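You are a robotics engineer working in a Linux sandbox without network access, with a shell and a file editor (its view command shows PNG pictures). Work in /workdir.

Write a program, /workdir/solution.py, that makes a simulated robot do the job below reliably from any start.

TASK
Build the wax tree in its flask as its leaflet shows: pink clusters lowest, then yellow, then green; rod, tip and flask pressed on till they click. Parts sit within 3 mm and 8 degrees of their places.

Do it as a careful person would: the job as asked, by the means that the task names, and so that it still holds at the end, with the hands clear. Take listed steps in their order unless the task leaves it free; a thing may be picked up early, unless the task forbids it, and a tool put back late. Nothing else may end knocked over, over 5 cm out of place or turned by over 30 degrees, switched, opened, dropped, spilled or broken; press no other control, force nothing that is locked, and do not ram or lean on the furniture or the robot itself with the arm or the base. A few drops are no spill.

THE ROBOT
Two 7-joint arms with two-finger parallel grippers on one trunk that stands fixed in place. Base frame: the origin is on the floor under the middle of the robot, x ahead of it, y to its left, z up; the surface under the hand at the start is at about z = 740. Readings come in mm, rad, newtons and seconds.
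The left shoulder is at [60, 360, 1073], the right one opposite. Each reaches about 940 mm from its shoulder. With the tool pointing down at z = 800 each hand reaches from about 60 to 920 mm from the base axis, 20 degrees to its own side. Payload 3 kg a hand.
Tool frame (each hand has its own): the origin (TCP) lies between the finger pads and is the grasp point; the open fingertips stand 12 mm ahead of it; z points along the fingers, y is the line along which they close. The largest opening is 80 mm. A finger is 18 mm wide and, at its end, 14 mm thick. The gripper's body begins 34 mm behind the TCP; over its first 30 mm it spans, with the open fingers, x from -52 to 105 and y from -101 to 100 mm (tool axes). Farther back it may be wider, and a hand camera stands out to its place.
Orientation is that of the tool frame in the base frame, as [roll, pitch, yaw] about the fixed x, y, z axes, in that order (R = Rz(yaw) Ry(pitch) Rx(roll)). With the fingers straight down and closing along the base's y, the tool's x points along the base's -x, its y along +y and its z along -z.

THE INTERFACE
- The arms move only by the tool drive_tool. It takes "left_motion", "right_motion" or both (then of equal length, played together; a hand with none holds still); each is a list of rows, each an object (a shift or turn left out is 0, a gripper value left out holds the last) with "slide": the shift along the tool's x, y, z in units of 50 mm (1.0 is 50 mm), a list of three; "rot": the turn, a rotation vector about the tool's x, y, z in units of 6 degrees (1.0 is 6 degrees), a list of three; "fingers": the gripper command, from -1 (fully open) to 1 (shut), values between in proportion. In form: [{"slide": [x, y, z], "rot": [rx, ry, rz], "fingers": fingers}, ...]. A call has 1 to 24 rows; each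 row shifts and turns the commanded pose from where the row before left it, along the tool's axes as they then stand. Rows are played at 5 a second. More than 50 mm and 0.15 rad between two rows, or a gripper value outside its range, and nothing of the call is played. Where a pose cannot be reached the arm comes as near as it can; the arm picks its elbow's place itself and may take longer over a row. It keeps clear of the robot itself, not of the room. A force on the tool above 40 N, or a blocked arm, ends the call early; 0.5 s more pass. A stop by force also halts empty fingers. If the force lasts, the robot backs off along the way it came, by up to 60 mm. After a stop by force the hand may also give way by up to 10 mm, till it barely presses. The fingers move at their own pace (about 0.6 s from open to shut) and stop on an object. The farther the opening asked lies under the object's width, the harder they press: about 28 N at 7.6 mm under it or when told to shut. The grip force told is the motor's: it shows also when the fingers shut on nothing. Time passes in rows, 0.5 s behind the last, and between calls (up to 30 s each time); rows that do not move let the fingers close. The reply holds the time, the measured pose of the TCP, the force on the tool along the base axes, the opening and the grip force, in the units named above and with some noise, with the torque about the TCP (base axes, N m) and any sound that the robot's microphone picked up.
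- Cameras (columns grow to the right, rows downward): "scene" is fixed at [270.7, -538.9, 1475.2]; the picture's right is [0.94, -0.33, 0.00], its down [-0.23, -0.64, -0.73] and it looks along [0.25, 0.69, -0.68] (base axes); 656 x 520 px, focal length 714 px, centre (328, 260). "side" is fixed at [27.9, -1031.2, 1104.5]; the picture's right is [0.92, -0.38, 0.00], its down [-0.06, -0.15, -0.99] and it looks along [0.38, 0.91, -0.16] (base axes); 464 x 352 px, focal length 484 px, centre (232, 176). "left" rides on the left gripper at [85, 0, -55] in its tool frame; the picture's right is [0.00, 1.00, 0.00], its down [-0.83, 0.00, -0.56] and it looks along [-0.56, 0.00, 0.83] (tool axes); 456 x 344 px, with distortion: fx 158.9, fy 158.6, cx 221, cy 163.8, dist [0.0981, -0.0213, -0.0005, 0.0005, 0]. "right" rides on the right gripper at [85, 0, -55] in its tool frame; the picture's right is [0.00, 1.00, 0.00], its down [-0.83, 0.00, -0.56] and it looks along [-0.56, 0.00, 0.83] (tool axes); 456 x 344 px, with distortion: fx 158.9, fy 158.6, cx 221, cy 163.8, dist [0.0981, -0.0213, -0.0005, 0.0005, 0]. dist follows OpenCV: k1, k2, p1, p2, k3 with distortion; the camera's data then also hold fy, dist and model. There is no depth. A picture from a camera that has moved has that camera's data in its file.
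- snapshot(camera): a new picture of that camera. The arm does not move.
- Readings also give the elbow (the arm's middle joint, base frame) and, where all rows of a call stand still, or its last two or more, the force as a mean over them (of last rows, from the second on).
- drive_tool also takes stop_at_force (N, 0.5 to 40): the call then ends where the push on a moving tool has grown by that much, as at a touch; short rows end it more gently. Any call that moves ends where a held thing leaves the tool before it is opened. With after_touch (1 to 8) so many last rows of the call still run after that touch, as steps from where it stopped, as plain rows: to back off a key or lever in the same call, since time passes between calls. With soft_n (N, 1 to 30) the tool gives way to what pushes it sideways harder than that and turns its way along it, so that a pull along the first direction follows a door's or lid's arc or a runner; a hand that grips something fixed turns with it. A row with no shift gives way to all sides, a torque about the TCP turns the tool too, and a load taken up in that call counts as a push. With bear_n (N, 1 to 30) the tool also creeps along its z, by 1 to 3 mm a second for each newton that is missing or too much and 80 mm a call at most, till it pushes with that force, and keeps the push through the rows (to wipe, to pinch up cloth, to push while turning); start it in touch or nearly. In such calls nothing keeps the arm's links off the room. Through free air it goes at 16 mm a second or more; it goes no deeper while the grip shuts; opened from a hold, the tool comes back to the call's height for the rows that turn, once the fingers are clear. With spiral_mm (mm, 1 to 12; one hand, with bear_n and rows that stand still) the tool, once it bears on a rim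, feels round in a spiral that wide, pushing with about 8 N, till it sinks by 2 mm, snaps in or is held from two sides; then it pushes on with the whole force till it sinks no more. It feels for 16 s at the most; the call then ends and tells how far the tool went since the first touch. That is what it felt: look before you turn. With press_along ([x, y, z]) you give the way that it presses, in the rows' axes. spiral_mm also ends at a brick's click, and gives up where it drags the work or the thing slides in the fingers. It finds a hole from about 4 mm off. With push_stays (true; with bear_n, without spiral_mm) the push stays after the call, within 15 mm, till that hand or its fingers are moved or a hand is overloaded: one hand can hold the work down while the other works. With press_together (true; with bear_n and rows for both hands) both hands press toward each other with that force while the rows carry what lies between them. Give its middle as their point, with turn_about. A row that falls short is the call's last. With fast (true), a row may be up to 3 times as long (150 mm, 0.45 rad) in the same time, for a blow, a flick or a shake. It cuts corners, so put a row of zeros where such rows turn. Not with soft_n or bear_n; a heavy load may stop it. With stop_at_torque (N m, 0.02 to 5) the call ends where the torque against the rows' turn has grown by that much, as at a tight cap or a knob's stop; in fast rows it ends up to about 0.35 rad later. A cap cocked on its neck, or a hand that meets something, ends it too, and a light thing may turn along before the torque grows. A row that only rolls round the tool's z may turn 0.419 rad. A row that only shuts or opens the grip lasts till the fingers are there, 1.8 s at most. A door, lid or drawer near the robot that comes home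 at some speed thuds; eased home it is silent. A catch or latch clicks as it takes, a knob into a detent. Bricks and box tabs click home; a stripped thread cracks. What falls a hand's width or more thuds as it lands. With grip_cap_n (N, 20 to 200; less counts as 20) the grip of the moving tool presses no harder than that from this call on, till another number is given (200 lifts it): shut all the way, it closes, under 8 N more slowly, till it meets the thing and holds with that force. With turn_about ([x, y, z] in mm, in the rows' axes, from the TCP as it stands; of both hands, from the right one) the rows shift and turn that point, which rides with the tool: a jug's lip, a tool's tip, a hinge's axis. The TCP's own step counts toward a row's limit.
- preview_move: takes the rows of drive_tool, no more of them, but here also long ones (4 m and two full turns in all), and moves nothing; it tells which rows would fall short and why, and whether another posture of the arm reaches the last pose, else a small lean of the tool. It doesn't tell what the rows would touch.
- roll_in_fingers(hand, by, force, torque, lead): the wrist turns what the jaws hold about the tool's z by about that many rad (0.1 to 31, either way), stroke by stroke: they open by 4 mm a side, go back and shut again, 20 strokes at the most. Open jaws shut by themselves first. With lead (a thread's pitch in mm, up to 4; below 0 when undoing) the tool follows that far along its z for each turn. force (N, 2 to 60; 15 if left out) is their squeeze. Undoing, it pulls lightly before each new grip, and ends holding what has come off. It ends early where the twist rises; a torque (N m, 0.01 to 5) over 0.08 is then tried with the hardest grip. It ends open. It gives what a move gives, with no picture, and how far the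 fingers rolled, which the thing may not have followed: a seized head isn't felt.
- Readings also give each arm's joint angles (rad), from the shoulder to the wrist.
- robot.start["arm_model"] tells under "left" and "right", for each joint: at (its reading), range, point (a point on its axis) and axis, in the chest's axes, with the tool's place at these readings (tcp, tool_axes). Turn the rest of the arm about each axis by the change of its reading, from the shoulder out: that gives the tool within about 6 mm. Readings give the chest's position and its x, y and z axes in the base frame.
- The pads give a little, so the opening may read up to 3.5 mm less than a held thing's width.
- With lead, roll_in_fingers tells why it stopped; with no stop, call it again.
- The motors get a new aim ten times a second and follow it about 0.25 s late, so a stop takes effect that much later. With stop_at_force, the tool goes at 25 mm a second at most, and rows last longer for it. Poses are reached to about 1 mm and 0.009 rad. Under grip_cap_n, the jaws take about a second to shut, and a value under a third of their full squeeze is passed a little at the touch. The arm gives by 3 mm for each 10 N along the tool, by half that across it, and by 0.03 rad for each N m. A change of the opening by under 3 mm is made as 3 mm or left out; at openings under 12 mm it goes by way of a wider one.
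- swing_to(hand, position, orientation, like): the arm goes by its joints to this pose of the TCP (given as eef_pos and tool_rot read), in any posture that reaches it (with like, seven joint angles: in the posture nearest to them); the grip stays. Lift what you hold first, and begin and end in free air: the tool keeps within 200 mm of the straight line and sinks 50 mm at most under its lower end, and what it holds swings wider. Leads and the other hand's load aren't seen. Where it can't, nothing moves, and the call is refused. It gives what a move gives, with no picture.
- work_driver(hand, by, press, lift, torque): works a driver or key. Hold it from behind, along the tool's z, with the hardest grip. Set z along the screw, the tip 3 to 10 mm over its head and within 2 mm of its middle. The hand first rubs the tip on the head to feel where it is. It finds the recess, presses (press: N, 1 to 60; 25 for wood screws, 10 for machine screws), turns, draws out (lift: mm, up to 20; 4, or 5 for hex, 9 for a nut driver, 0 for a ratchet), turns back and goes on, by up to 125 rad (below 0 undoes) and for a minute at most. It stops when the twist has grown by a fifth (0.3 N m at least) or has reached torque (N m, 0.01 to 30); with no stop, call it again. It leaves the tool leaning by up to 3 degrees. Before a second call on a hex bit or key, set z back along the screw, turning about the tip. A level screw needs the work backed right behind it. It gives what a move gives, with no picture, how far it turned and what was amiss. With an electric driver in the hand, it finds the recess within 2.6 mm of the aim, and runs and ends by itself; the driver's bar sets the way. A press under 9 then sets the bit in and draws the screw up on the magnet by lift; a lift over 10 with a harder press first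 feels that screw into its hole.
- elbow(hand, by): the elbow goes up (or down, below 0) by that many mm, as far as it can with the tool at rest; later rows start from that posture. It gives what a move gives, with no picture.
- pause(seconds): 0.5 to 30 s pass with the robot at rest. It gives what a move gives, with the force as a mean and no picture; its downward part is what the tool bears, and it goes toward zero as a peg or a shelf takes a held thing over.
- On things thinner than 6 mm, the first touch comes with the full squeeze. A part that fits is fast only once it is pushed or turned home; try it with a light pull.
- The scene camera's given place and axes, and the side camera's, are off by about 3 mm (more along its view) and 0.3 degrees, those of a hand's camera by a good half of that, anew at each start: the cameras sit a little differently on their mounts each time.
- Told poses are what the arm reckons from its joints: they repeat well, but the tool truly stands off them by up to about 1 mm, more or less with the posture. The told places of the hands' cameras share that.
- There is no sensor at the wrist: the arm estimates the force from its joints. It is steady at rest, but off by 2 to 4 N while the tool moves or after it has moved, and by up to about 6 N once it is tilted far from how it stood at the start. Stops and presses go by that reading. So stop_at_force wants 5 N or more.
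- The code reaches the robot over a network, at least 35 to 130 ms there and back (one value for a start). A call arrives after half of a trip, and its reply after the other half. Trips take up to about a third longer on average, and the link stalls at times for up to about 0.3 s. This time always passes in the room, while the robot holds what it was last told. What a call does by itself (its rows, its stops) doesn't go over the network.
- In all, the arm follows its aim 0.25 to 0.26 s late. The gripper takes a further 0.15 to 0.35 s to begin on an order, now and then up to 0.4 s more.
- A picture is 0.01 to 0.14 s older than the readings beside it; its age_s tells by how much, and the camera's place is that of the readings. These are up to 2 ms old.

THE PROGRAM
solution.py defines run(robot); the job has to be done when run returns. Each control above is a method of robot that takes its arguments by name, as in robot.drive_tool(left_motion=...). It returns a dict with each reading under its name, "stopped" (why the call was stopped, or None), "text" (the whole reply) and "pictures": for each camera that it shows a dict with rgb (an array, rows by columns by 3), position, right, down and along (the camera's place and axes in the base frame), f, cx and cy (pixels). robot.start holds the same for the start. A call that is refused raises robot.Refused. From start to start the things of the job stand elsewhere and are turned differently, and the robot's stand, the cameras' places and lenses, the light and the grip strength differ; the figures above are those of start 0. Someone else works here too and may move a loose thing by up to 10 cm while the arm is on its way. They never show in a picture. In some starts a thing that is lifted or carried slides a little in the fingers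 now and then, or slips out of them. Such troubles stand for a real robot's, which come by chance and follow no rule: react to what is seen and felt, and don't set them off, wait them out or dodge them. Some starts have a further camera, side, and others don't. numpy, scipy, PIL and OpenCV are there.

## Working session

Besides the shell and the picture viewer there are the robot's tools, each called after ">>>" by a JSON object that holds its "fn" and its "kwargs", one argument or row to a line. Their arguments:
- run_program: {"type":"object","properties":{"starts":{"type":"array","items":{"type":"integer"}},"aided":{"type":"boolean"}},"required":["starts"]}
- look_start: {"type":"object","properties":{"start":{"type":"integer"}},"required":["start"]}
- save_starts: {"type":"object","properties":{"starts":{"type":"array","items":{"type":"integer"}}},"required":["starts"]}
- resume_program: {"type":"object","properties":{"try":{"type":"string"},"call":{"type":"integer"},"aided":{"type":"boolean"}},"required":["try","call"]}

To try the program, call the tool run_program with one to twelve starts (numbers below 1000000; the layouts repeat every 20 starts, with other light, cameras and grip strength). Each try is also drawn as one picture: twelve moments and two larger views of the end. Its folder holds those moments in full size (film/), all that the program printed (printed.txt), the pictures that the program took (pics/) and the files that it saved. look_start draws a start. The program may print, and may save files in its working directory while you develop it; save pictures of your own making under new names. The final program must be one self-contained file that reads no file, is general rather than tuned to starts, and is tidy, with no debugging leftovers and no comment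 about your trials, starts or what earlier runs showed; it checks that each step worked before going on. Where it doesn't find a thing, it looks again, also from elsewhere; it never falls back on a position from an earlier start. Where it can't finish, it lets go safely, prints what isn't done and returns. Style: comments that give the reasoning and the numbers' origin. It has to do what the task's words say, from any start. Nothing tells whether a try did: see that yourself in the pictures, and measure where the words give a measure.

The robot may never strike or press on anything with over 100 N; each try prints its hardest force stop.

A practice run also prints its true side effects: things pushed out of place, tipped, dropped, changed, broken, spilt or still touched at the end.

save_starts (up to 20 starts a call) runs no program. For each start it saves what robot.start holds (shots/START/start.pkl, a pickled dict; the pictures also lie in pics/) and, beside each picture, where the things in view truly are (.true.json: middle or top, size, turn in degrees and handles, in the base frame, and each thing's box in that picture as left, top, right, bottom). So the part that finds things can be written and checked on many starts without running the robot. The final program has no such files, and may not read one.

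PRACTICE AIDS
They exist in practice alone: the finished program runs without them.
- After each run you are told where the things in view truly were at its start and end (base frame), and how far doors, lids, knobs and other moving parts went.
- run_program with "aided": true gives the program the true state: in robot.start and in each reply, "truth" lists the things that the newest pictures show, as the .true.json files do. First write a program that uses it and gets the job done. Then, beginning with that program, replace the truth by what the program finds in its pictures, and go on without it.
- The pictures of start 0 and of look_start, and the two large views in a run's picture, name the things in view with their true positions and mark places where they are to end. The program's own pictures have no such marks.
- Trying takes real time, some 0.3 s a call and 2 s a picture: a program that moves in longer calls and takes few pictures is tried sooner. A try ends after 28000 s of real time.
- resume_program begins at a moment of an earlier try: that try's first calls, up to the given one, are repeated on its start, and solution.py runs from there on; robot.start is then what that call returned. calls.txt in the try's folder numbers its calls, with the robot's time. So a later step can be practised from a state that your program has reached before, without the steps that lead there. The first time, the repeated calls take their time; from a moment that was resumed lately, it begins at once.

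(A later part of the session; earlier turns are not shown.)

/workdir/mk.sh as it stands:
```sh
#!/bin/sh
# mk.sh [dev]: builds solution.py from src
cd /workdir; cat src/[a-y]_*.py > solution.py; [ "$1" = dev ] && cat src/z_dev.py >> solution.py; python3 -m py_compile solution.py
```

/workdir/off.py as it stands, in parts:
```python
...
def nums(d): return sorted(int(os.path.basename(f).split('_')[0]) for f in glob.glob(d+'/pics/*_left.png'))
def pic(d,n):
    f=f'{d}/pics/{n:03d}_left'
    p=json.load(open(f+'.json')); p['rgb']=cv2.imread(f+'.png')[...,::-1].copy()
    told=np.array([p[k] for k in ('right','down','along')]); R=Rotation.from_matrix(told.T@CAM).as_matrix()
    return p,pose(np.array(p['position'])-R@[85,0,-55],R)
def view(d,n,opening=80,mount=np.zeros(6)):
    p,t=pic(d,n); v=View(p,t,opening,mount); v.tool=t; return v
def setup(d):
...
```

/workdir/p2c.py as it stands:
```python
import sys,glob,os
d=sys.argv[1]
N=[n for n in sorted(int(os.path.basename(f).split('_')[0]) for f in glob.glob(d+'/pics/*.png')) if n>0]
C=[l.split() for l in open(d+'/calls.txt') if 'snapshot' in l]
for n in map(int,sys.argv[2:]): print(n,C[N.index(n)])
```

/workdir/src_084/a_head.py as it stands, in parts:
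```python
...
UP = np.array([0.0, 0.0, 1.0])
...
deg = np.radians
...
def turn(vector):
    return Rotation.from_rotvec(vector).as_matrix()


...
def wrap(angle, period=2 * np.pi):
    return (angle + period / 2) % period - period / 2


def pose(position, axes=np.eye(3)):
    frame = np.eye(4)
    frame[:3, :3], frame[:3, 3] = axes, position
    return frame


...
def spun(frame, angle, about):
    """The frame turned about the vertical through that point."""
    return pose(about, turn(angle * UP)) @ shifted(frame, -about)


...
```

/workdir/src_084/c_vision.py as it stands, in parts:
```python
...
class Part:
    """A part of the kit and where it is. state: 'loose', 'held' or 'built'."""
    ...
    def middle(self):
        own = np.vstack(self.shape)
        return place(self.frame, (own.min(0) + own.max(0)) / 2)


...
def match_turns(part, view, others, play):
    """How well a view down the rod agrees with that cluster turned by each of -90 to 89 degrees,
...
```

>>> {"fn": "run_program", "kwargs": {
  "starts": [1053,1058,1045,1042],
  "aided": true
}}

```text
start 1053: the program ran to its end; ended at 1283 s after 830 calls; force stops 0; side effects: none; picture: runs/093_start1053/film.png
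truly, at the start (base frame, mm): sprue base middle [742.0, 116.0, 748.0], turned 166.0 degrees; bead cluster middle [859.0, 30.0, 746.0], turned 4.0 degrees; bead cluster middle [645.0, 445.0, 746.0], turned -44.0 degrees; disc cluster middle [611.0, 179.0, 746.0], turned 131.0 degrees; disc cluster middle [836.0, 108.0, 746.0], turned -65.0 degrees; earring cluster middle [762.0, 296.0, 746.0], turned -159.0 degrees; earring cluster middle [586.0, 325.0, 746.0], turned 63.0 degrees; earring cluster middle [680.0, 288.0, 746.0], turned 5.0 degrees; earring cluster middle [850.0, 177.0, 746.0], turned -52.0 degrees; flask sleeve middle [637.0, 44.0, 757.0], turned 88.0 degrees; sprue rod middle [755.0, 20.0, 805.0], turned -90.0 degrees; wax tip middle [617.0, 119.0, 747.0], turned -172.0 degrees; casting flask middle [591.0, -81.0, 770.0], turned -51.0 degrees; hatch panel middle [740.0, -263.0, 786.0], turned 180.0 degrees; end plate middle [608.0, -280.0, 753.0], turned -90.0 degrees; barrel panel middle [740.0, -305.0, 786.0], turned 0.0 degrees
truly, at the end (base frame, mm): sprue base middle [531.0, 131.0, 748.0], turned 166.0 degrees; bead cluster middle [531.0, 130.0, 776.0], turned -136.0 degrees; bead cluster middle [530.0, 131.0, 766.0], turned -47.0 degrees; disc cluster middle [531.0, 131.0, 787.0], turned -46.0 degrees; disc cluster middle [530.0, 130.0, 798.0], turned 44.0 degrees; earring cluster middle [531.0, 131.0, 810.0], turned -47.0 degrees; earring cluster middle [530.0, 131.0, 832.0], turned 133.0 degrees; earring cluster middle [530.0, 131.0, 821.0], turned -137.0 degrees; earring cluster middle [531.0, 131.0, 843.0], turned 44.0 degrees; flask sleeve middle [530.0, 131.0, 877.0], turned 88.0 degrees; sprue rod middle [531.0, 131.0, 802.0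], turned -91.0 degrees; wax tip middle [531.0, 131.0, 857.0], turned 128.0 degrees; casting flask middle [531.0, 131.0, 809.0], turned 165.0 degrees; bearing bush middle [508.0, -425.0, 748.0], turned -90.0 degrees
raised 742 60 j2 -1.2 flask
swing 743 l sag -3 wall 43 sink 98 [] [ 643.  167. 1001.] [ 450.  150. 1080.]
ends 798 [0. 0. 1.] 0.957 0.889
The tree stands in its flask.
yaws [0, 1, 1, 1, 0, 0, 0, 1] tilts [0, 0, 0, 0, 0, 0, 0, 0]
rod z746 t0 d0 tip z849 t1 d0 flask z746 t180 d0 sleeve z860 t0 d1
[830 1283s] cpu 19

start 1058: the program ran to its end; ended at 1297 s after 819 calls; force stops 0; side effects: none; picture: runs/093_start1058/film.png
truly, at the start (base frame, mm): sprue base middle [312.0, -61.0, 748.0], turned -13.0 degrees; bead cluster middle [287.0, 261.0, 746.0], turned -61.0 degrees; bead cluster middle [352.0, 397.0, 746.0], turned 36.0 degrees; disc cluster middle [530.0, 509.0, 746.0], turned 41.0 degrees; disc cluster middle [422.0, 229.0, 746.0], turned 92.0 degrees; earring cluster middle [547.0, 394.0, 746.0], turned -22.0 degrees; earring cluster middle [360.0, 285.0, 746.0], turned 140.0 degrees; earring cluster middle [503.0, 146.0, 746.0], turned -61.0 degrees; earring cluster middle [554.0, 293.0, 746.0], turned -136.0 degrees; flask sleeve middle [432.0, -13.0, 757.0], turned 136.0 degrees; sprue rod middle [555.0, 70.0, 805.0], turned -90.0 degrees; wax tip middle [344.0, 118.0, 747.0], turned 105.0 degrees; casting flask middle [640.0, 18.0, 770.0], turned -54.0 degrees; hatch panel middle [540.0, -213.0, 786.0], turned 180.0 degrees; barrel panel middle [540.0, -255.0, 786.0], turned 0.0 degrees; barrel panel middle [540.0, -293.0, 786.0], turned 0.0 degrees
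truly, at the end (base frame, mm): sprue base middle [449.0, 348.0, 748.0], turned -11.0 degrees; bead cluster middle [449.0, 349.0, 776.0], turned 107.0 degrees; bead cluster middle [449.0, 349.0, 766.0], turned 17.0 degrees; disc cluster middle [449.0, 349.0, 787.0], turned 21.0 degrees; disc cluster middle [449.0, 349.0, 798.0], turned -71.0 degrees; earring cluster middle [449.0, 349.0, 810.0], turned 19.0 degrees; earring cluster middle [449.0, 349.0, 843.0], turned -72.0 degrees; earring cluster middle [449.0, 349.0, 832.0], turned -161.0 degrees; earring cluster middle [449.0, 349.0, 821.0], turned 110.0 degrees; flask sleeve middle [448.0, 349.0, 877.0], turned 135.0 degrees; sprue rod middle [449.0, 348.0, 802.0], turned -89.0 degrees; wax tip middle [449.0, 348.0, 857.0], turned 107.0 degrees; casting flask middle [449.0, 348.0, 809.0], turned 46.0 degrees; contact ring middle [365.0, -404.0, 746.0], turned -90.0 degrees; bearing bush middle [308.0, -375.0, 748.0], turned -90.0 degrees; shaft spacer middle [375.0, -348.0, 751.0], turned -90.0 degrees
raised 262 30 j2 -1.4 yellow
raised 282 30 j2 -1.4 yellow
spiral at 759 [449.8, 347.6, 856.4] 
ends 786 [0. 0. 1.] 0.949 0.879
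The tree stands in its flask.
yaws [0, 0, 4, 2, 2, 3, 2, 1] tilts [0, 0, 0, 0, 0, 0, 0, 0]
rod z746 t0 d0 tip z849 t0 d0 flask z746 t0 d0 sleeve z860 t0 d1
[819 1297s] cpu 19

start 1045: the program ran to its end; ended at 1107 s after 709 calls; force stops 0; side effects: none; picture: runs/093_start1045/film.png
truly, at the start (base frame, mm): sprue base middle [491.0, 181.0, 748.0], turned 155.0 degrees; bead cluster middle [451.0, 297.0, 746.0], turned -86.0 degrees; bead cluster middle [502.0, 516.0, 746.0], turned -168.0 degrees; disc cluster middle [642.0, 328.0, 746.0], turned -126.0 degrees; disc cluster middle [578.0, 24.0, 746.0], turned 143.0 degrees; earring cluster middle [593.0, 258.0, 746.0], turned 18.0 degrees; earring cluster middle [666.0, 175.0, 746.0], turned 47.0 degrees; earring cluster middle [394.0, 157.0, 746.0], turned -30.0 degrees; earring cluster middle [556.0, 325.0, 746.0], turned -177.0 degrees; flask sleeve middle [344.0, 307.0, 757.0], turned 153.0 degrees; sprue rod middle [605.0, 120.0, 805.0], turned -90.0 degrees; wax tip middle [573.0, 176.0, 747.0], turned -119.0 degrees; casting flask middle [415.0, -13.0, 770.0], turned 76.0 degrees; end plate middle [458.0, -180.0, 753.0], turned -90.0 degrees; hatch panel middle [590.0, -163.0, 786.0], turned 180.0 degrees; barrel panel middle [590.0, -205.0, 786.0], turned 0.0 degrees
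truly, at the end (base frame, mm): sprue base middle [491.0, 183.0, 748.0], turned 155.0 degrees; bead cluster middle [491.0, 182.0, 776.0], turned 90.0 degrees; bead cluster middle [491.0, 182.0, 766.0], turned -180.0 degrees; disc cluster middle [491.0, 182.0, 787.0], turned -180.0 degrees; disc cluster middle [491.0, 182.0, 798.0], turned 90.0 degrees; earring cluster middle [491.0, 182.0, 832.0], turned 178.0 degrees; earring cluster middle [491.0, 182.0, 843.0], turned 89.0 degrees; earring cluster middle [491.0, 182.0, 821.0], turned 90.0 degrees; earring cluster middle [491.0, 182.0, 810.0], turned -179.0 degrees; flask sleeve middle [491.0, 182.0, 877.0], turned 154.0 degrees; sprue rod middle [491.0, 183.0, 802.0], turned -90.0 degrees; wax tip middle [491.0, 183.0, 857.0], turned -119.0 degrees; casting flask middle [491.0, 183.0, 809.0], turned 119.0 degrees; wax tree leaflet middle [853.0, 159.0, 873.0], turned -91.0 degrees; hatch panel middle [590.0, -163.0, 786.0], turned 180.0 degrees; bearing bush middle [358.0, -325.0, 748.0], turned -90.0 degrees
slid rod 2 at 59
slid green 2 at 313
slid flask 26 at 612
ends 674 [0. 0. 1.] 0.959 0.885
The tree stands in its flask.
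yaws [0, 0, 0, 0, 1, 0, -2, -1] tilts [0, 0, 0, 0, 0, 0, 0, 0]
rod z746 t0 d0 tip z849 t0 d0 flask z746 t180 d0 sleeve z860 t0 d1
[709 1107s] cpu 18

start 1042: the program ran to its end; ended at 1170 s after 714 calls; force stops 0; side effects: none; picture: runs/093_start1042/film.png
truly, at the start (base frame, mm): sprue base middle [408.0, -88.0, 748.0], turned -1.0 degrees; bead cluster middle [518.0, 178.0, 746.0], turned 97.0 degrees; bead cluster middle [523.0, 456.0, 746.0], turned 37.0 degrees; disc cluster middle [609.0, 358.0, 746.0], turned -169.0 degrees; disc cluster middle [343.0, 26.0, 746.0], turned 82.0 degrees; earring cluster middle [542.0, 265.0, 746.0], turned 105.0 degrees; earring cluster middle [442.0, 269.0, 746.0], turned -10.0 degrees; earring cluster middle [524.0, 393.0, 746.0], turned -174.0 degrees; earring cluster middle [411.0, 208.0, 746.0], turned -102.0 degrees; flask sleeve middle [507.0, 78.0, 757.0], turned 31.0 degrees; sprue rod middle [605.0, 70.0, 805.0], turned -90.0 degrees; wax tip middle [442.0, 342.0, 747.0], turned -50.0 degrees; casting flask middle [621.0, -110.0, 770.0], turned -129.0 degrees; hatch panel middle [590.0, -213.0, 786.0], turned 180.0 degrees; barrel panel middle [590.0, -255.0, 786.0], turned 0.0 degrees; barrel panel middle [590.0, -293.0, 786.0], turned 0.0 degrees
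truly, at the end (base frame, mm): sprue base middle [431.0, 11.0, 748.0], turned -91.0 degrees; bead cluster middle [431.0, 11.0, 776.0], turned -61.0 degrees; bead cluster middle [431.0, 11.0, 766.0], turned 29.0 degrees; disc cluster middle [431.0, 11.0, 787.0], turned 29.0 degrees; disc cluster middle [431.0, 11.0, 798.0], turned 119.0 degrees; earring cluster middle [431.0, 11.0, 821.0], turned -63.0 degrees; earring cluster middle [431.0, 11.0, 832.0], turned -153.0 degrees; earring cluster middle [431.0, 11.0, 810.0], turned 29.0 degrees; earring cluster middle [431.0, 11.0, 843.0], turned 118.0 degrees; flask sleeve middle [431.0, 11.0, 877.0], turned 105.0 degrees; sprue rod middle [431.0, 11.0, 802.0], turned -90.0 degrees; wax tip middle [431.0, 11.0, 857.0], turned -50.0 degrees; casting flask middle [431.0, 11.0, 809.0], turned 105.0 degrees; end plate middle [458.0, -230.0, 753.0], turned -90.0 degrees; hatch panel middle [590.0, -213.0, 786.0], turned 180.0 degrees; barrel panel middle [590.0, -255.0, 786.0], turned 0.0 degrees
ends 679 [0. 0. 1.] 0.930 0.863
The tree stands in its flask.
yaws [0, 0, 0, 0, 0, -2, -2, -1] tilts [0, 0, 0, 0, 0, 0, 0, 0]
rod z746 t0 d0 tip z849 t0 d0 flask z746 t180 d0 sleeve z860 t0 d0
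[714 1170s] cpu 19
```

```bash
cd /workdir && ./mk.sh && awk 'length>108' solution.py; cp solution.py solution_094.py; cp -r src src_094
```

```text
(no output)
```

>>> {"fn": "run_program", "kwargs": {
  "starts": [1060,1061,1062,1063,1064,1065,1066,1067,1068,1069]
}}

```text
start 1060: the program ran to its end; ended at 1811 s after 1190 calls; force stops 0; side effects: none; picture: runs/094_start1060/film.png
truly, at the start (base frame, mm): sprue base middle [491.0, 105.0, 748.0], turned 65.0 degrees; bead cluster middle [367.0, 120.0, 746.0], turned 156.0 degrees; bead cluster middle [442.0, 384.0, 746.0], turned 33.0 degrees; disc cluster middle [552.0, 324.0, 746.0], turned -86.0 degrees; disc cluster middle [410.0, 202.0, 746.0], turned -12.0 degrees; earring cluster middle [400.0, 50.0, 746.0], turned 108.0 degrees; earring cluster middle [329.0, 207.0, 746.0], turned -122.0 degrees; earring cluster middle [657.0, 357.0, 746.0], turned 104.0 degrees; earring cluster middle [301.0, 50.0, 746.0], turned 142.0 degrees; flask sleeve middle [638.0, 202.0, 757.0], turned -121.0 degrees; sprue rod middle [555.0, 20.0, 805.0], turned -90.0 degrees; wax tip middle [594.0, 118.0, 747.0], turned -49.0 degrees; casting flask middle [534.0, -126.0, 770.0], turned 91.0 degrees; hatch panel middle [540.0, -263.0, 786.0], turned 180.0 degrees; barrel panel middle [540.0, -305.0, 786.0], turned 0.0 degrees; wax tree leaflet middle [804.0, 186.0, 873.0], turned -91.0 degrees
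truly, at the end (base frame, mm): sprue base middle [349.0, -91.0, 748.0], turned 67.0 degrees; bead cluster middle [349.0, -91.0, 776.0], turned -59.0 degrees; bead cluster middle [349.0, -91.0, 766.0], turned 31.0 degrees; disc cluster middle [349.0, -91.0, 798.0], turned 121.0 degrees; disc cluster middle [349.0, -90.0, 787.0], turned 31.0 degrees; earring cluster middle [349.0, -91.0, 832.0], turned -149.0 degrees; earring cluster middle [349.0, -91.0, 843.0], turned 120.0 degrees; earring cluster middle [349.0, -91.0, 810.0], turned 31.0 degrees; earring cluster middle [349.0, -91.0, 821.0], turned -59.0 degrees; flask sleeve middle [350.0, -91.0, 877.0], turned -122.0 degrees; sprue rod middle [349.0, -91.0, 802.0], turned -89.0 degrees; wax tip middle [349.0, -91.0, 857.0], turned -49.0 degrees; casting flask middle [349.0, -91.0, 809.0], turned 90.0 degrees; end plate middle [408.0, -280.0, 753.0], turned -90.0 degrees; hatch panel middle [540.0, -263.0, 786.0], turned 180.0 degrees; barrel panel middle [540.0, -305.0, 786.0], turned 0.0 degrees
Step 1 (base): the base is not where it should be.
Step 9 (green): a cluster stays out of line.
The tree stands in its flask.

start 1061: the program ran to its end; ended at 956 s after 655 calls; force stops 0; side effects: none; picture: runs/094_start1061/film.png
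truly, at the start (base frame, mm): sprue base middle [734.0, 231.0, 748.0], turned 81.0 degrees; bead cluster middle [745.0, 124.0, 746.0], turned -64.0 degrees; bead cluster middle [650.0, 152.0, 746.0], turned 2.0 degrees; disc cluster middle [592.0, 388.0, 746.0], turned 114.0 degrees; disc cluster middle [851.0, 326.0, 746.0], turned -56.0 degrees; earring cluster middle [566.0, 128.0, 746.0], turned 56.0 degrees; earring cluster middle [559.0, 239.0, 746.0], turned 94.0 degrees; earring cluster middle [622.0, 307.0, 746.0], turned 101.0 degrees; earring cluster middle [583.0, 7.0, 746.0], turned 119.0 degrees; flask sleeve middle [626.0, -125.0, 757.0], turned 75.0 degrees; sprue rod middle [755.0, 20.0, 805.0], turned -90.0 degrees; wax tip middle [630.0, 94.0, 747.0], turned 17.0 degrees; casting flask middle [795.0, -117.0, 770.0], turned -92.0 degrees; end plate middle [608.0, -280.0, 753.0], turned -90.0 degrees; hatch panel middle [740.0, -263.0, 786.0], turned 180.0 degrees; barrel panel middle [740.0, -305.0, 786.0], turned 0.0 degrees
truly, at the end (base frame, mm): sprue base middle [669.0, 231.0, 748.0], turned 112.0 degrees; bead cluster middle [669.0, 231.0, 776.0], turned -89.0 degrees; bead cluster middle [669.0, 231.0, 766.0], turned 1.0 degrees; disc cluster middle [669.0, 232.0, 787.0], turned -179.0 degrees; disc cluster middle [669.0, 231.0, 798.0], turned -89.0 degrees; earring cluster middle [670.0, 231.0, 821.0], turned -91.0 degrees; earring cluster middle [669.0, 232.0, 810.0], turned 180.0 degrees; earring cluster middle [669.0, 232.0, 843.0], turned 89.0 degrees; earring cluster middle [670.0, 231.0, 832.0], turned -179.0 degrees; flask sleeve middle [670.0, 232.0, 877.0], turned 73.0 degrees; sprue rod middle [669.0, 231.0, 802.0],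 turned -90.0 degrees; wax tip middle [669.0, 231.0, 857.0], turned 16.0 degrees; casting flask middle [669.0, 231.0, 809.0], turned 29.0 degrees; wax tree leaflet middle [1012.0, 148.0, 873.0], turned -90.0 degrees; bearing bush middle [508.0, -425.0, 748.0], turned -90.0 degrees
The tree stands in its flask.

start 1062: the program ran to its end; ended at 1026 s after 640 calls; force stops 0; side effects: none; picture: runs/094_start1062/film.png
truly, at the start (base frame, mm): sprue base middle [408.0, -88.0, 748.0], turned -1.0 degrees; bead cluster middle [518.0, 177.0, 746.0], turned 97.0 degrees; bead cluster middle [523.0, 456.0, 746.0], turned 37.0 degrees; disc cluster middle [609.0, 358.0, 746.0], turned -169.0 degrees; disc cluster middle [343.0, 26.0, 746.0], turned 82.0 degrees; earring cluster middle [542.0, 265.0, 746.0], turned 105.0 degrees; earring cluster middle [442.0, 269.0, 746.0], turned -10.0 degrees; earring cluster middle [524.0, 393.0, 746.0], turned -174.0 degrees; earring cluster middle [411.0, 208.0, 746.0], turned -102.0 degrees; flask sleeve middle [507.0, 78.0, 757.0], turned 31.0 degrees; sprue rod middle [605.0, 70.0, 805.0], turned -90.0 degrees; wax tip middle [442.0, 342.0, 747.0], turned -50.0 degrees; casting flask middle [621.0, -110.0, 770.0], turned -129.0 degrees; barrel panel middle [590.0, -255.0, 786.0], turned 0.0 degrees; hatch panel middle [590.0, -213.0, 786.0], turned 180.0 degrees; barrel panel middle [590.0, -293.0, 786.0], turned 0.0 degrees
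truly, at the end (base frame, mm): sprue base middle [430.0, -11.0, 748.0], turned -91.0 degrees; bead cluster middle [430.0, -11.0, 776.0], turned -57.0 degrees; bead cluster middle [430.0, -11.0, 766.0], turned 33.0 degrees; disc cluster middle [430.0, -11.0, 787.0], turned 33.0 degrees; disc cluster middle [430.0, -11.0, 798.0], turned 123.0 degrees; earring cluster middle [429.0, -11.0, 821.0], turned -57.0 degrees; earring cluster middle [430.0, -11.0, 832.0], turned -147.0 degrees; earring cluster middle [430.0, -10.0, 810.0], turned 32.0 degrees; earring cluster middle [430.0, -11.0, 843.0], turned 123.0 degrees; flask sleeve middle [430.0, -10.0, 877.0], turned 106.0 degrees; sprue rod middle [430.0, -11.0, 802.0], turned -90.0 degrees; wax tip middle [430.0, -11.0, 857.0], turned -50.0 degrees; casting flask middle [430.0, -11.0, 809.0], turned 105.0 degrees; end plate middle [458.0, -230.0, 753.0], turned -90.0 degrees; hatch panel middle [590.0, -213.0, 786.0], turned 180.0 degrees; barrel panel middle [590.0, -255.0, 786.0], turned 0.0 degrees
The tree stands in its flask.

start 1063: the program ran to its end; ended at 1253 s after 801 calls; force stops 0; side effects: none; picture: runs/094_start1063/film.png
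truly, at the start (base frame, mm): sprue base middle [386.0, 56.0, 748.0], turned 145.0 degrees; bead cluster middle [423.0, 467.0, 746.0], turned -52.0 degrees; bead cluster middle [369.0, 274.0, 746.0], turned 162.0 degrees; disc cluster middle [445.0, 153.0, 746.0], turned 41.0 degrees; disc cluster middle [605.0, 54.0, 746.0], turned -107.0 degrees; earring cluster middle [593.0, 366.0, 746.0], turned 178.0 degrees; earring cluster middle [538.0, 210.0, 746.0], turned 20.0 degrees; earring cluster middle [601.0, 442.0, 746.0], turned -137.0 degrees; earring cluster middle [660.0, 300.0, 746.0], turned 134.0 degrees; flask sleeve middle [497.0, 23.0, 757.0], turned -8.0 degrees; sprue rod middle [605.0, 120.0, 805.0], turned -90.0 degrees; wax tip middle [546.0, 137.0, 747.0], turned -83.0 degrees; casting flask middle [659.0, -57.0, 770.0], turned 26.0 degrees; hatch panel middle [590.0, -163.0, 786.0], turned 180.0 degrees; barrel panel middle [590.0, -205.0, 786.0], turned 0.0 degrees; barrel panel middle [590.0, -243.0, 786.0], turned 0.0 degrees
truly, at the end (base frame, mm): sprue base middle [471.0, 351.0, 748.0], turned 144.0 degrees; bead cluster middle [471.0, 351.0, 766.0], turned 0.0 degrees; bead cluster middle [471.0, 351.0, 776.0], turned -90.0 degrees; disc cluster middle [471.0, 351.0, 787.0], turned -1.0 degrees; disc cluster middle [471.0, 351.0, 798.0], turned -91.0 degrees; earring cluster middle [470.0, 351.0, 843.0], turned 90.0 degrees; earring cluster middle [470.0, 351.0, 821.0], turned 88.0 degrees; earring cluster middle [470.0, 351.0, 810.0], turned 179.0 degrees; earring cluster middle [471.0, 350.0, 832.0], turned 179.0 degrees; flask sleeve middle [471.0, 351.0, 877.0], turned -8.0 degrees; sprue rod middle [471.0, 351.0, 802.0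], turned -90.0 degrees; wax tip middle [471.0, 351.0, 857.0], turned -9.0 degrees; casting flask middle [471.0, 351.0, 809.0], turned 45.0 degrees; wax tree leaflet middle [831.0, 273.0, 873.0], turned -95.0 degrees; bearing bush middle [358.0, -325.0, 748.0], turned -90.0 degrees; contact ring middle [415.0, -354.0, 746.0], turned -90.0 degrees
Step 5 (yellow): the yellow is not where it should be.
Step 11 (tip): stopped in row 12 (left hand): the held thing left the tool; the commanded pose is now the measured one.
The tree stands in its flask.

start 1064: the program ran to its end; ended at 1187 s after 787 calls; force stops 0; side effects: none; picture: runs/094_start1064/film.png
truly, at the start (base frame, mm): sprue base middle [722.0, 251.0, 748.0], turned -166.0 degrees; bead cluster middle [566.0, 416.0, 746.0], turned 173.0 degrees; bead cluster middle [646.0, 162.0, 746.0], turned -151.0 degrees; disc cluster middle [598.0, 86.0, 746.0], turned -42.0 degrees; disc cluster middle [385.0, 266.0, 746.0], turned -99.0 degrees; earring cluster middle [648.0, 346.0, 746.0], turned 40.0 degrees; earring cluster middle [562.0, 232.0, 746.0], turned 144.0 degrees; earring cluster middle [522.0, -2.0, 746.0], turned -1.0 degrees; earring cluster middle [413.0, 116.0, 746.0], turned -90.0 degrees; flask sleeve middle [439.0, -84.0, 757.0], turned -154.0 degrees; sprue rod middle [655.0, 20.0, 805.0], turned -90.0 degrees; wax tip middle [517.0, 163.0, 747.0], turned -144.0 degrees; casting flask middle [643.0, -125.0, 770.0], turned 148.0 degrees; hatch panel middle [640.0, -263.0, 786.0], turned 180.0 degrees; barrel panel middle [640.0, -305.0, 786.0], turned 0.0 degrees; barrel panel middle [640.0, -343.0, 786.0], turned 0.0 degrees
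truly, at the end (base frame, mm): sprue base middle [490.0, 329.0, 748.0], turned -166.0 degrees; bead cluster middle [490.0, 328.0, 776.0], turned 122.0 degrees; bead cluster middle [490.0, 328.0, 766.0], turned -148.0 degrees; disc cluster middle [490.0, 329.0, 787.0], turned 32.0 degrees; disc cluster middle [490.0, 329.0, 798.0], turned 122.0 degrees; earring cluster middle [490.0, 329.0, 810.0], turned 34.0 degrees; earring cluster middle [490.0, 328.0, 832.0], turned -146.0 degrees; earring cluster middle [490.0, 329.0, 843.0], turned -56.0 degrees; earring cluster middle [490.0, 329.0, 821.0], turned 124.0 degrees; flask sleeve middle [491.0, 329.0, 877.0], turned -156.0 degrees; sprue rod middle [490.0, 329.0, 802.0], turned -90.0 degrees; wax tip middle [490.0, 329.0, 857.0], turned -144.0 degrees; casting flask middle [490.0, 329.0, 809.0], turned 75.0 degrees; bearing bush middle [408.0, -425.0, 748.0], turned -90.0 degrees; contact ring middle [465.0, -454.0, 746.0], turned -90.0 degrees; shaft spacer middle [475.0, -398.0, 751.0], turned -90.0 degrees
Step 3 (pink): the pink is not where it should be.
The tree stands in its flask.

start 1065: the program ran to its end; ended at 1106 s after 736 calls; force stops 0; side effects: none; picture: runs/094_start1065/film.png
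truly, at the start (base frame, mm): sprue base middle [491.0, 181.0, 748.0], turned 155.0 degrees; bead cluster middle [451.0, 297.0, 746.0], turned -86.0 degrees; bead cluster middle [502.0, 516.0, 746.0], turned -168.0 degrees; disc cluster middle [642.0, 328.0, 746.0], turned -126.0 degrees; disc cluster middle [578.0, 24.0, 746.0], turned 143.0 degrees; earring cluster middle [593.0, 258.0, 746.0], turned 18.0 degrees; earring cluster middle [666.0, 175.0, 746.0], turned 47.0 degrees; earring cluster middle [394.0, 157.0, 746.0], turned -30.0 degrees; earring cluster middle [556.0, 325.0, 746.0], turned -177.0 degrees; flask sleeve middle [344.0, 307.0, 757.0], turned 153.0 degrees; sprue rod middle [605.0, 120.0, 805.0], turned -90.0 degrees; wax tip middle [573.0, 176.0, 747.0], turned -119.0 degrees; casting flask middle [415.0, -13.0, 770.0], turned 76.0 degrees; hatch panel middle [590.0, -163.0, 786.0], turned 180.0 degrees; barrel panel middle [590.0, -205.0, 786.0], turned 0.0 degrees; barrel panel middle [590.0, -243.0, 786.0], turned 0.0 degrees
truly, at the end (base frame, mm): sprue base middle [493.0, 181.0, 748.0], turned 156.0 degrees; bead cluster middle [493.0, 182.0, 776.0], turned 94.0 degrees; disc cluster middle [493.0, 182.0, 787.0], turned -174.0 degrees; disc cluster middle [493.0, 182.0, 798.0], turned 96.0 degrees; earring cluster middle [493.0, 181.0, 832.0], turned 2.0 degrees; earring cluster middle [493.0, 181.0, 843.0], turned 93.0 degrees; earring cluster middle [493.0, 182.0, 821.0], turned 94.0 degrees; flask sleeve middle [493.0, 181.0, 877.0], turned 150.0 degrees; sprue rod middle [493.0, 181.0, 802.0], turned -89.0 degrees; wax tip middle [493.0, 181.0, 857.0], turned -118.0 degrees; casting flask middle [493.0, 181.0, 809.0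], turned 121.0 degrees; wax tree leaflet middle [853.0, 159.0, 873.0], turned -91.0 degrees; hatch panel middle [590.0, -163.0, 786.0], turned 180.0 degrees; bearing bush middle [358.0, -325.0, 748.0], turned -90.0 degrees; end plate middle [458.0, -180.0, 753.0], turned -90.0 degrees; contact ring middle [415.0, -354.0, 746.0], turned -90.0 degrees
The tree stands in its flask.

start 1066: the program ran to its end; ended at 1098 s after 719 calls; force stops 0; side effects: none; picture: runs/094_start1066/film.png
truly, at the start (base frame, mm): sprue base middle [514.0, -51.0, 748.0], turned -122.0 degrees; bead cluster middle [799.0, 232.0, 746.0], turned -118.0 degrees; bead cluster middle [503.0, 46.0, 746.0], turned -137.0 degrees; disc cluster middle [492.0, 261.0, 746.0], turned 123.0 degrees; disc cluster middle [642.0, 26.0, 746.0], turned -57.0 degrees; earring cluster middle [828.0, 171.0, 746.0], turned -175.0 degrees; earring cluster middle [610.0, 153.0, 746.0], turned -51.0 degrees; earring cluster middle [721.0, 381.0, 746.0], turned 164.0 degrees; earring cluster middle [597.0, 305.0, 746.0], turned 21.0 degrees; flask sleeve middle [648.0, -65.0, 757.0], turned -34.0 degrees; sprue rod middle [755.0, 20.0, 805.0], turned -90.0 degrees; wax tip middle [743.0, 201.0, 747.0], turned -24.0 degrees; casting flask middle [790.0, -120.0, 770.0], turned 11.0 degrees; end plate middle [608.0, -280.0, 753.0], turned -90.0 degrees; shaft spacer middle [575.0, -398.0, 751.0], turned -90.0 degrees; hatch panel middle [740.0, -263.0, 786.0], turned 180.0 degrees
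truly, at the end (base frame, mm): sprue base middle [515.0, -51.0, 748.0], turned -122.0 degrees; bead cluster middle [515.0, -50.0, 776.0], turned -120.0 degrees; bead cluster middle [515.0, -50.0, 766.0], turned 150.0 degrees; disc cluster middle [515.0, -51.0, 787.0], turned -30.0 degrees; disc cluster middle [515.0, -50.0, 798.0], turned 59.0 degrees; earring cluster middle [515.0, -50.0, 843.0], turned 57.0 degrees; earring cluster middle [515.0, -50.0, 832.0], turned 149.0 degrees; earring cluster middle [515.0, -50.0, 810.0], turned -31.0 degrees; earring cluster middle [515.0, -51.0, 821.0], turned 59.0 degrees; flask sleeve middle [515.0, -51.0, 877.0], turned -34.0 degrees; sprue rod middle [515.0, -51.0, 802.0], turned -90.0 degrees; wax tip middle [515.0, -51.0, 857.0], turned -24.0 degrees; casting flask middle [515.0, -51.0, 809.0], turned 177.0 degrees; end plate middle [608.0, -280.0, 753.0], turned -90.0 degrees; hatch panel middle [740.0, -263.0, 786.0], turned 180.0 degrees; barrel panel middle [740.0, -305.0, 786.0], turned 0.0 degrees
The tree stands in its flask.

start 1067: the program ran to its end; ended at 1119 s after 739 calls; force stops 0; side effects: none; picture: runs/094_start1067/film.png
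truly, at the start (base frame, mm): sprue base middle [435.0, 115.0, 748.0], turned -3.0 degrees; bead cluster middle [583.0, -112.0, 746.0], turned 25.0 degrees; bead cluster middle [445.0, 214.0, 746.0], turned -102.0 degrees; disc cluster middle [699.0, 73.0, 746.0], turned -14.0 degrees; disc cluster middle [445.0, -133.0, 746.0], turned 164.0 degrees; earring cluster middle [487.0, 313.0, 746.0], turned -110.0 degrees; earring cluster middle [604.0, 186.0, 746.0], turned -62.0 degrees; earring cluster middle [696.0, 194.0, 746.0], turned -171.0 degrees; earring cluster middle [506.0, 199.0, 746.0], turned -96.0 degrees; flask sleeve middle [403.0, 4.0, 757.0], turned 17.0 degrees; sprue rod middle [655.0, 20.0, 805.0], turned -90.0 degrees; wax tip middle [631.0, 68.0, 747.0], turned -11.0 degrees; casting flask middle [536.0, 68.0, 770.0], turned 81.0 degrees; hatch panel middle [640.0, -263.0, 786.0], turned 180.0 degrees; barrel panel middle [640.0, -305.0, 786.0], turned 0.0 degrees; barrel panel middle [640.0, -343.0, 786.0], turned 0.0 degrees
truly, at the end (base frame, mm): sprue base middle [629.0, 330.0, 748.0], turned -3.0 degrees; bead cluster middle [628.0, 330.0, 776.0], turned -90.0 degrees; bead cluster middle [629.0, 331.0, 766.0], turned 180.0 degrees; disc cluster middle [629.0, 331.0, 798.0], turned -90.0 degrees; disc cluster middle [629.0, 330.0, 787.0], turned 180.0 degrees; earring cluster middle [629.0, 331.0, 810.0], turned 179.0 degrees; earring cluster middle [629.0, 330.0, 821.0], turned 90.0 degrees; earring cluster middle [629.0, 331.0, 832.0], turned -180.0 degrees; earring cluster middle [629.0, 331.0, 843.0], turned 89.0 degrees; flask sleeve middle [629.0, 330.0, 877.0], turned 15.0 degrees; sprue rod middle [629.0, 330.0, 802.0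], turned -90.0 degrees; wax tip middle [629.0, 330.0, 858.0], turned -11.0 degrees; casting flask middle [629.0, 330.0, 809.0], turned 85.0 degrees; wax tree leaflet middle [887.0, 185.0, 873.0], turned -97.0 degrees; bearing bush middle [408.0, -425.0, 748.0], turned -90.0 degrees; contact ring middle [465.0, -454.0, 746.0], turned -90.0 degrees
The tree stands in its flask.

start 1068: the program ran to its end; ended at 1253 s after 837 calls; force stops 0; side effects: none; picture: runs/094_start1068/film.png
truly, at the start (base frame, mm): sprue base middle [511.0, -73.0, 748.0], turned -82.0 degrees; bead cluster middle [290.0, 242.0, 746.0], turned 104.0 degrees; bead cluster middle [563.0, 143.0, 746.0], turned 57.0 degrees; disc cluster middle [457.0, 247.0, 746.0], turned -36.0 degrees; disc cluster middle [544.0, 401.0, 746.0], turned -165.0 degrees; earring cluster middle [626.0, 35.0, 746.0], turned -153.0 degrees; earring cluster middle [650.0, 132.0, 746.0], turned 9.0 degrees; earring cluster middle [382.0, 222.0, 746.0], turned -128.0 degrees; earring cluster middle [576.0, 311.0, 746.0], turned -64.0 degrees; flask sleeve middle [461.0, 165.0, 757.0], turned 3.0 degrees; sprue rod middle [555.0, 20.0, 805.0], turned -90.0 degrees; wax tip middle [583.0, -113.0, 747.0], turned 41.0 degrees; casting flask middle [336.0, -111.0, 770.0], turned -162.0 degrees; hatch panel middle [540.0, -263.0, 786.0], turned 180.0 degrees; barrel panel middle [540.0, -305.0, 786.0], turned 0.0 degrees; wax tree leaflet middle [804.0, 54.0, 873.0], turned -93.0 degrees
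truly, at the end (base frame, mm): sprue base middle [332.0, 70.0, 748.0], turned -82.0 degrees; bead cluster middle [332.0, 70.0, 776.0], turned -120.0 degrees; bead cluster middle [331.0, 70.0, 766.0], turned -31.0 degrees; disc cluster middle [332.0, 70.0, 787.0], turned 150.0 degrees; earring cluster middle [332.0, 70.0, 821.0], turned -121.0 degrees; earring cluster middle [332.0, 70.0, 843.0], turned -119.0 degrees; earring cluster middle [332.0, 70.0, 832.0], turned -29.0 degrees; earring cluster middle [332.0, 70.0, 810.0], turned 149.0 degrees; flask sleeve middle [332.0, 69.0, 877.0], turned 1.0 degrees; sprue rod middle [332.0, 70.0, 802.0], turned -90.0 degrees; wax tip middle [332.0, 70.0, 857.0], turned 41.0 degrees; casting flask middle [332.0, 70.0, 809.0], turned 18.0 degrees; bearing bush middle [308.0, -425.0, 748.0], turned -90.0 degrees; contact ring middle [365.0, -454.0, 746.0], turned -90.0 degrees; shaft spacer middle [375.0, -398.0, 751.0], turned -90.0 degrees; barrel cage middle [490.0, -480.0, 816.0], turned -90.0 degrees
Step 8 (green): the green is not where it should be.
Step 12 (flask): the left hand stays 101 mm short of its aim.
The tree stands in its flask.

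start 1069: the program ran to its end; ended at 1286 s after 853 calls; force stops 0; side effects: none; picture: runs/094_start1069/film.png
truly, at the start (base frame, mm): sprue base middle [481.0, 395.0, 748.0], turned -138.0 degrees; bead cluster middle [637.0, 85.0, 746.0], turned -88.0 degrees; bead cluster middle [640.0, 232.0, 746.0], turned -92.0 degrees; disc cluster middle [324.0, 89.0, 746.0], turned -75.0 degrees; disc cluster middle [317.0, -31.0, 746.0], turned -43.0 degrees; earring cluster middle [618.0, 304.0, 746.0], turned -165.0 degrees; earring cluster middle [433.0, 225.0, 746.0], turned 42.0 degrees; earring cluster middle [455.0, -23.0, 746.0], turned -27.0 degrees; earring cluster middle [394.0, 100.0, 746.0], turned -47.0 degrees; flask sleeve middle [548.0, 153.0, 757.0], turned -24.0 degrees; sprue rod middle [555.0, 20.0, 805.0], turned -90.0 degrees; wax tip middle [656.0, 13.0, 747.0], turned -133.0 degrees; casting flask middle [623.0, -91.0, 770.0], turned 52.0 degrees; hatch panel middle [540.0, -263.0, 786.0], turned 180.0 degrees; wax tree leaflet middle [800.0, 147.0, 873.0], turned -89.0 degrees; barrel panel middle [540.0, -305.0, 786.0], turned 0.0 degrees
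truly, at the end (base frame, mm): sprue base middle [490.0, 330.0, 748.0], turned -138.0 degrees; bead cluster middle [489.0, 331.0, 776.0], turned -2.0 degrees; bead cluster middle [489.0, 331.0, 766.0], turned -90.0 degrees; disc cluster middle [489.0, 331.0, 787.0], turned 92.0 degrees; disc cluster middle [489.0, 330.0, 798.0], turned 1.0 degrees; earring cluster middle [490.0, 330.0, 843.0], turned -178.0 degrees; earring cluster middle [489.0, 330.0, 810.0], turned 92.0 degrees; earring cluster middle [489.0, 331.0, 821.0], turned 2.0 degrees; flask sleeve middle [490.0, 330.0, 877.0], turned -24.0 degrees; sprue rod middle [490.0, 330.0, 802.0], turned -90.0 degrees; wax tip middle [490.0, 330.0, 857.0], turned 152.0 degrees; casting flask middle [490.0, 330.0, 809.0], turned 30.0 degrees; wax tree leaflet middle [800.0, 147.0, 873.0], turned -89.0 degrees; bearing bush middle [308.0, -425.0, 748.0], turned -90.0 degrees; contact ring middle [365.0, -454.0, 746.0], turned -90.0 degrees; shaft spacer middle [375.0, -398.0, 751.0], turned -90.0 degrees
Step 5 (yellow): the yellow is not where it should be.
The tree stands in its flask.
```

```bash
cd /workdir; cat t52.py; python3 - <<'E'
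from off import *
for d,lo,hi in (('runs/094_start1060',300,1000),('runs/094_start1068',640,900)):
    s=''
    for n in nums(d):
        if lo<=n<=hi:
            p,t=pic(d,n)
            if d[-2:]=='60':
                if abs(t[2,3]-843)<4 and t[2,2]>-.99: s+='%d '%n
                elif t[2,3]>1020: s+='S'
                elif t[2,3]<790: s+='| '
            elif t[2,3]<1020: s+='%d %s %s; '%(n,t[:3,3].round().astype(int).tolist(),t[:3,2].round(1).tolist() if t[2,2]>-.99 else '')
            else: s+='S%d '%n
    print(s)
E
```

```text
from off import *
# t52.py RUNDIR x y : crops of all views down the rod
d=sys.argv[1]; F=np.array([float(sys.argv[2]),float(sys.argv[3]),810]); ims=[]
for n in nums(d):
    p,t=pic(d,n)
    if np.linalg.norm(np.array(p['position'])[:2]-F[:2])<8 and p['position'][2]<960:
        v=view(d,n); x,y=v.project(F); r=58
        M=np.array([[r/110,0,x-r],[0,r/110,y-r]])
        im=cv2.warpAffine(np.clip(p['rgb'][...,::-1]*1.5,0,255).astype(np.uint8),M,(220,220),flags=cv2.INTER_CUBIC|cv2.WARP_INVERSE_MAP); cv2.putText(im,str(n),(4,14),0,.5,(0,255,255),1); ims.append(im)
while len(ims)%5: ims.append(ims[0]*0)
cv2.imwrite('v/a.png',np.vstack([np.hstack(ims[i:i+5]) for i in range(0,len(ims),5)]))
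306 | 352 | 397 433 | 476 | 521 556 590 626 660 696 733 768 SSSSSS828 862 899 933 969 1000 
644 [329, 71, 861] ; 653 [329, 71, 853] ; 659 [330, 69, 853] ; 665 [363, 128, 842] [-0.1, -0.2, -1.0]; 669 [583, -113, 926] ; 674 [582, -115, 779] ; 692 [330, 70, 929] ; 704 [330, 72, 864] ; 710 [330, 69, 864] ; 716 [364, 129, 843] [-0.1, -0.2, -1.0]; 730 [290, -126, 931] [0.7, 0.2, -0.7]; S744 S747 S750 S753 S756 S759 762 [439, 218, 925] ; 765 [439, 220, 925] ; 768 [441, 221, 925] ; 774 [330, 68, 864] ; 780 [330, 70, 864] ; 786 [389, 37, 843] [-0.2, 0.1, -1.0]; 790 [288, -127, 926] [0.3, 0.4, -0.9]; 795 [289, -126, 842] [0.3, 0.4, -0.9]; 814 [424, -84, 908] ; 819 [428, -83, 890] ; 834 [331, 70, 1007] ; 847 [330, 69, 897] ; 854 [330, 70, 897] ; 858 [430, 166, 915] ; 863 [459, 134, 798] ; 878 [330, 40, 930] ; 889 [330, 70, 920] ; 895 [330, 68, 919] ; 
```

```bash
cd /workdir && cmp solution.py solution_094.py; python3 t52.py runs/094_start1060 349 -91
```

```text
(no output)
```

View /workdir/v/a.png

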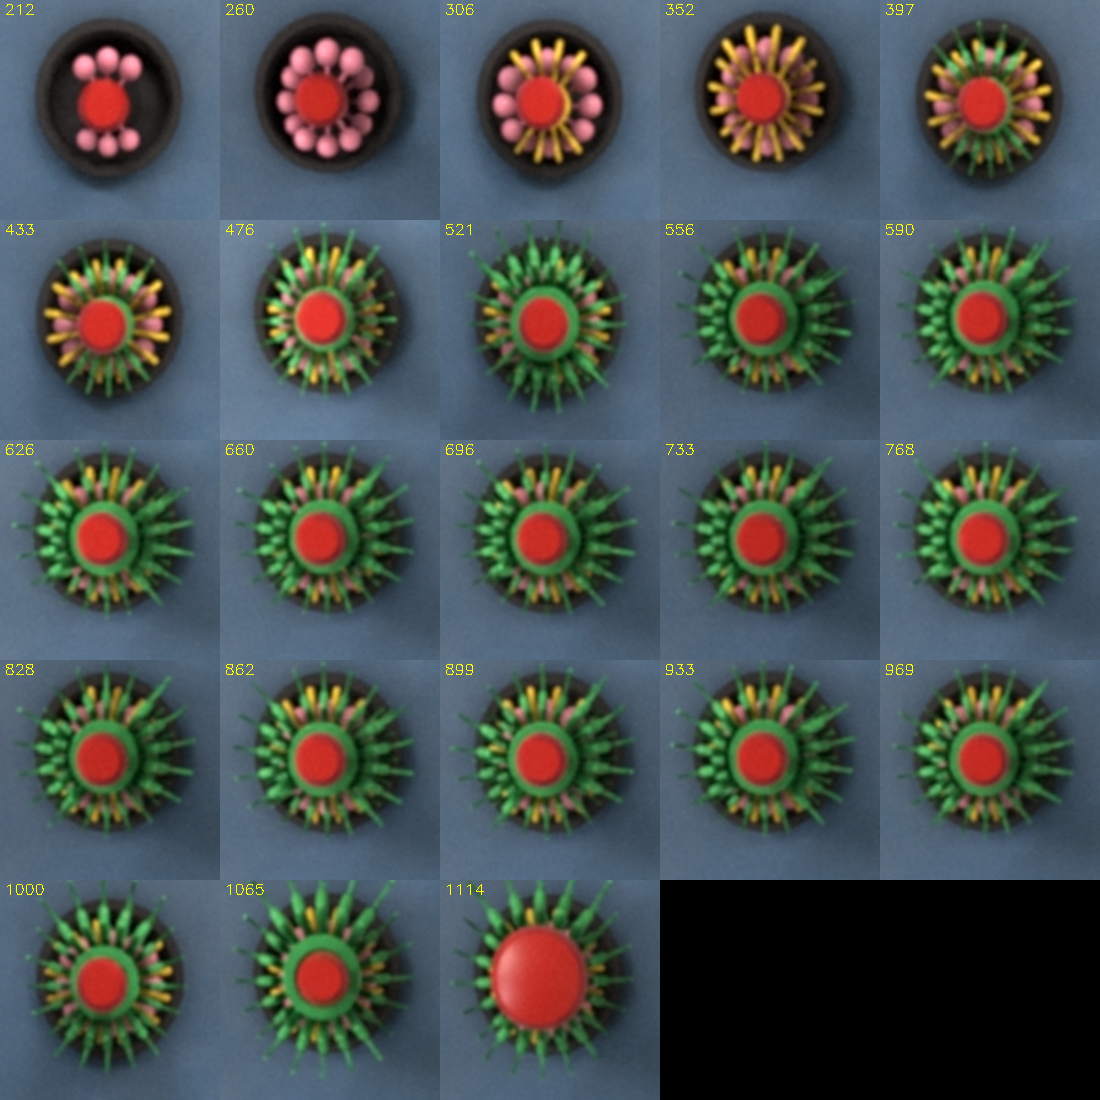

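```bash
cd /workdir && cat > t61.py <<'E'
from off import *
np.set_printoptions(precision=0,suppress=True,linewidth=200)
d='runs/094_start1060'; m=setup(d)
kinds=['pink']*2+['yellow']*2+['green']*3
yaw=[31+90*i for i in range(7)]
for n in (476,521,556,590,626,660,696,733,768,828,862,899,933,969,1000):
    v=view(d,n,80,m); foot=np.append(np.array(v.picture['position'])[:2],740)
    K=kinds[:6] if n==476 else kinds
    stack=[Part(k,pose(foot+(20+11*i)*UP,turn(deg(yaw[i])*UP))) for i,k in enumerate(K)]
    built=stack+[Part('base',pose(foot)),Part('rod',pose(foot+6*UP))]
    for p in built: p.state='built'
    s=''
    for depth,part in enumerate(stack[::-1]):
        if depth<4:
            reach,play=90 if depth<2 else 8,0 if depth else 2.5
            ms,wo,shift=match_turns(part,v,built,play); v.position=v.position-shift
            a=np.argmax(ms[90-reach:90+reach])-reach; part.frame=spun(part.frame,deg(a),part.middle())
            far=np.abs(wrap(np.arange(180)-90-a,180))>6
            s+=' | L%d %3d (%.2f; 2nd %d %.2f)'%(len(K)-1-depth,a,ms[90+a],np.arange(-90,90)[far][ms[far].argmax()],ms[far].max()) if depth<2 else ' | L%d %3d'%(len(K)-1-depth,a)
            if not depth: s+=' sh %s'%shift[:2].tolist()
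    print(n,s)
E
python3 t61.py; python3 p2c.py runs/094_start1060 521 556 590
```

```text
476  | L5  -1 (0.63; 2nd -11 0.56) sh [0.5, -1.5] | L4  -1 (0.64; 2nd -19 0.62) | L3   0 | L2  -1
521  | L6   9 (0.75; 2nd 28 0.54) sh [1.0, 1.0] | L5  18 (0.78; 2nd -1 0.77) | L4   0 | L3   0
556  | L6  -9 (0.73; 2nd 10 0.54) sh [0.0, -2.0] | L5 -20 (0.80; 2nd -38 0.78) | L4   0 | L3   0
590  | L6  10 (0.78; 2nd 29 0.55) sh [0.5, -1.0] | L5  18 (0.77; 2nd 37 0.76) | L4   0 | L3   0
626  | L6  -9 (0.75; 2nd 0 0.52) sh [1.0, -1.5] | L5 -20 (0.80; 2nd -39 0.79) | L4   0 | L3   0
660  | L6   9 (0.80; 2nd 28 0.56) sh [0.0, -1.5] | L5  -1 (0.78; 2nd 18 0.78) | L4  -1 | L3   0
696  | L6  -9 (0.75; 2nd 9 0.54) sh [1.0, -1.0] | L5 -20 (0.80; 2nd -39 0.78) | L4   0 | L3   0
733  | L6   9 (0.78; 2nd 28 0.53) sh [1.0, -1.0] | L5  18 (0.77; 2nd -1 0.76) | L4  -1 | L3   0
768  | L6  -9 (0.74; 2nd 10 0.54) sh [1.5, -0.5] | L5 -19 (0.78; 2nd -38 0.77) | L4  -1 | L3   0
828  | L6   9 (0.79; 2nd 28 0.54) sh [0.5, -1.5] | L5  18 (0.79; 2nd -1 0.79) | L4   0 | L3   0
862  | L6  -9 (0.74; 2nd 10 0.52) sh [0.5, -2.0] | L5 -19 (0.79; 2nd -38 0.77) | L4   0 | L3   1
899  | L6  11 (0.79; 2nd 30 0.58) sh [0.5, -2.0] | L5  19 (0.77; 2nd 0 0.77) | L4   0 | L3   0
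933  | L6  -8 (0.74; 2nd 11 0.55) sh [1.0, -1.5] | L5 -20 (0.80; 2nd -39 0.78) | L4   1 | L3   0
969  | L6  10 (0.78; 2nd 29 0.55) sh [2.0, -1.5] | L5  -1 (0.78; 2nd 18 0.78) | L4   0 | L3   0
1000  | L6   0 (0.77; 2nd 18 0.57) sh [1.5, 0.0] | L5  -1 (0.76; 2nd -20 0.74) | L4  -4 | L3   0
521 ['472', '708.5', 's', 'snapshot']
556 ['505', '757.3', 's', 'snapshot']
590 ['538', '806.1', 's', 'snapshot']
```

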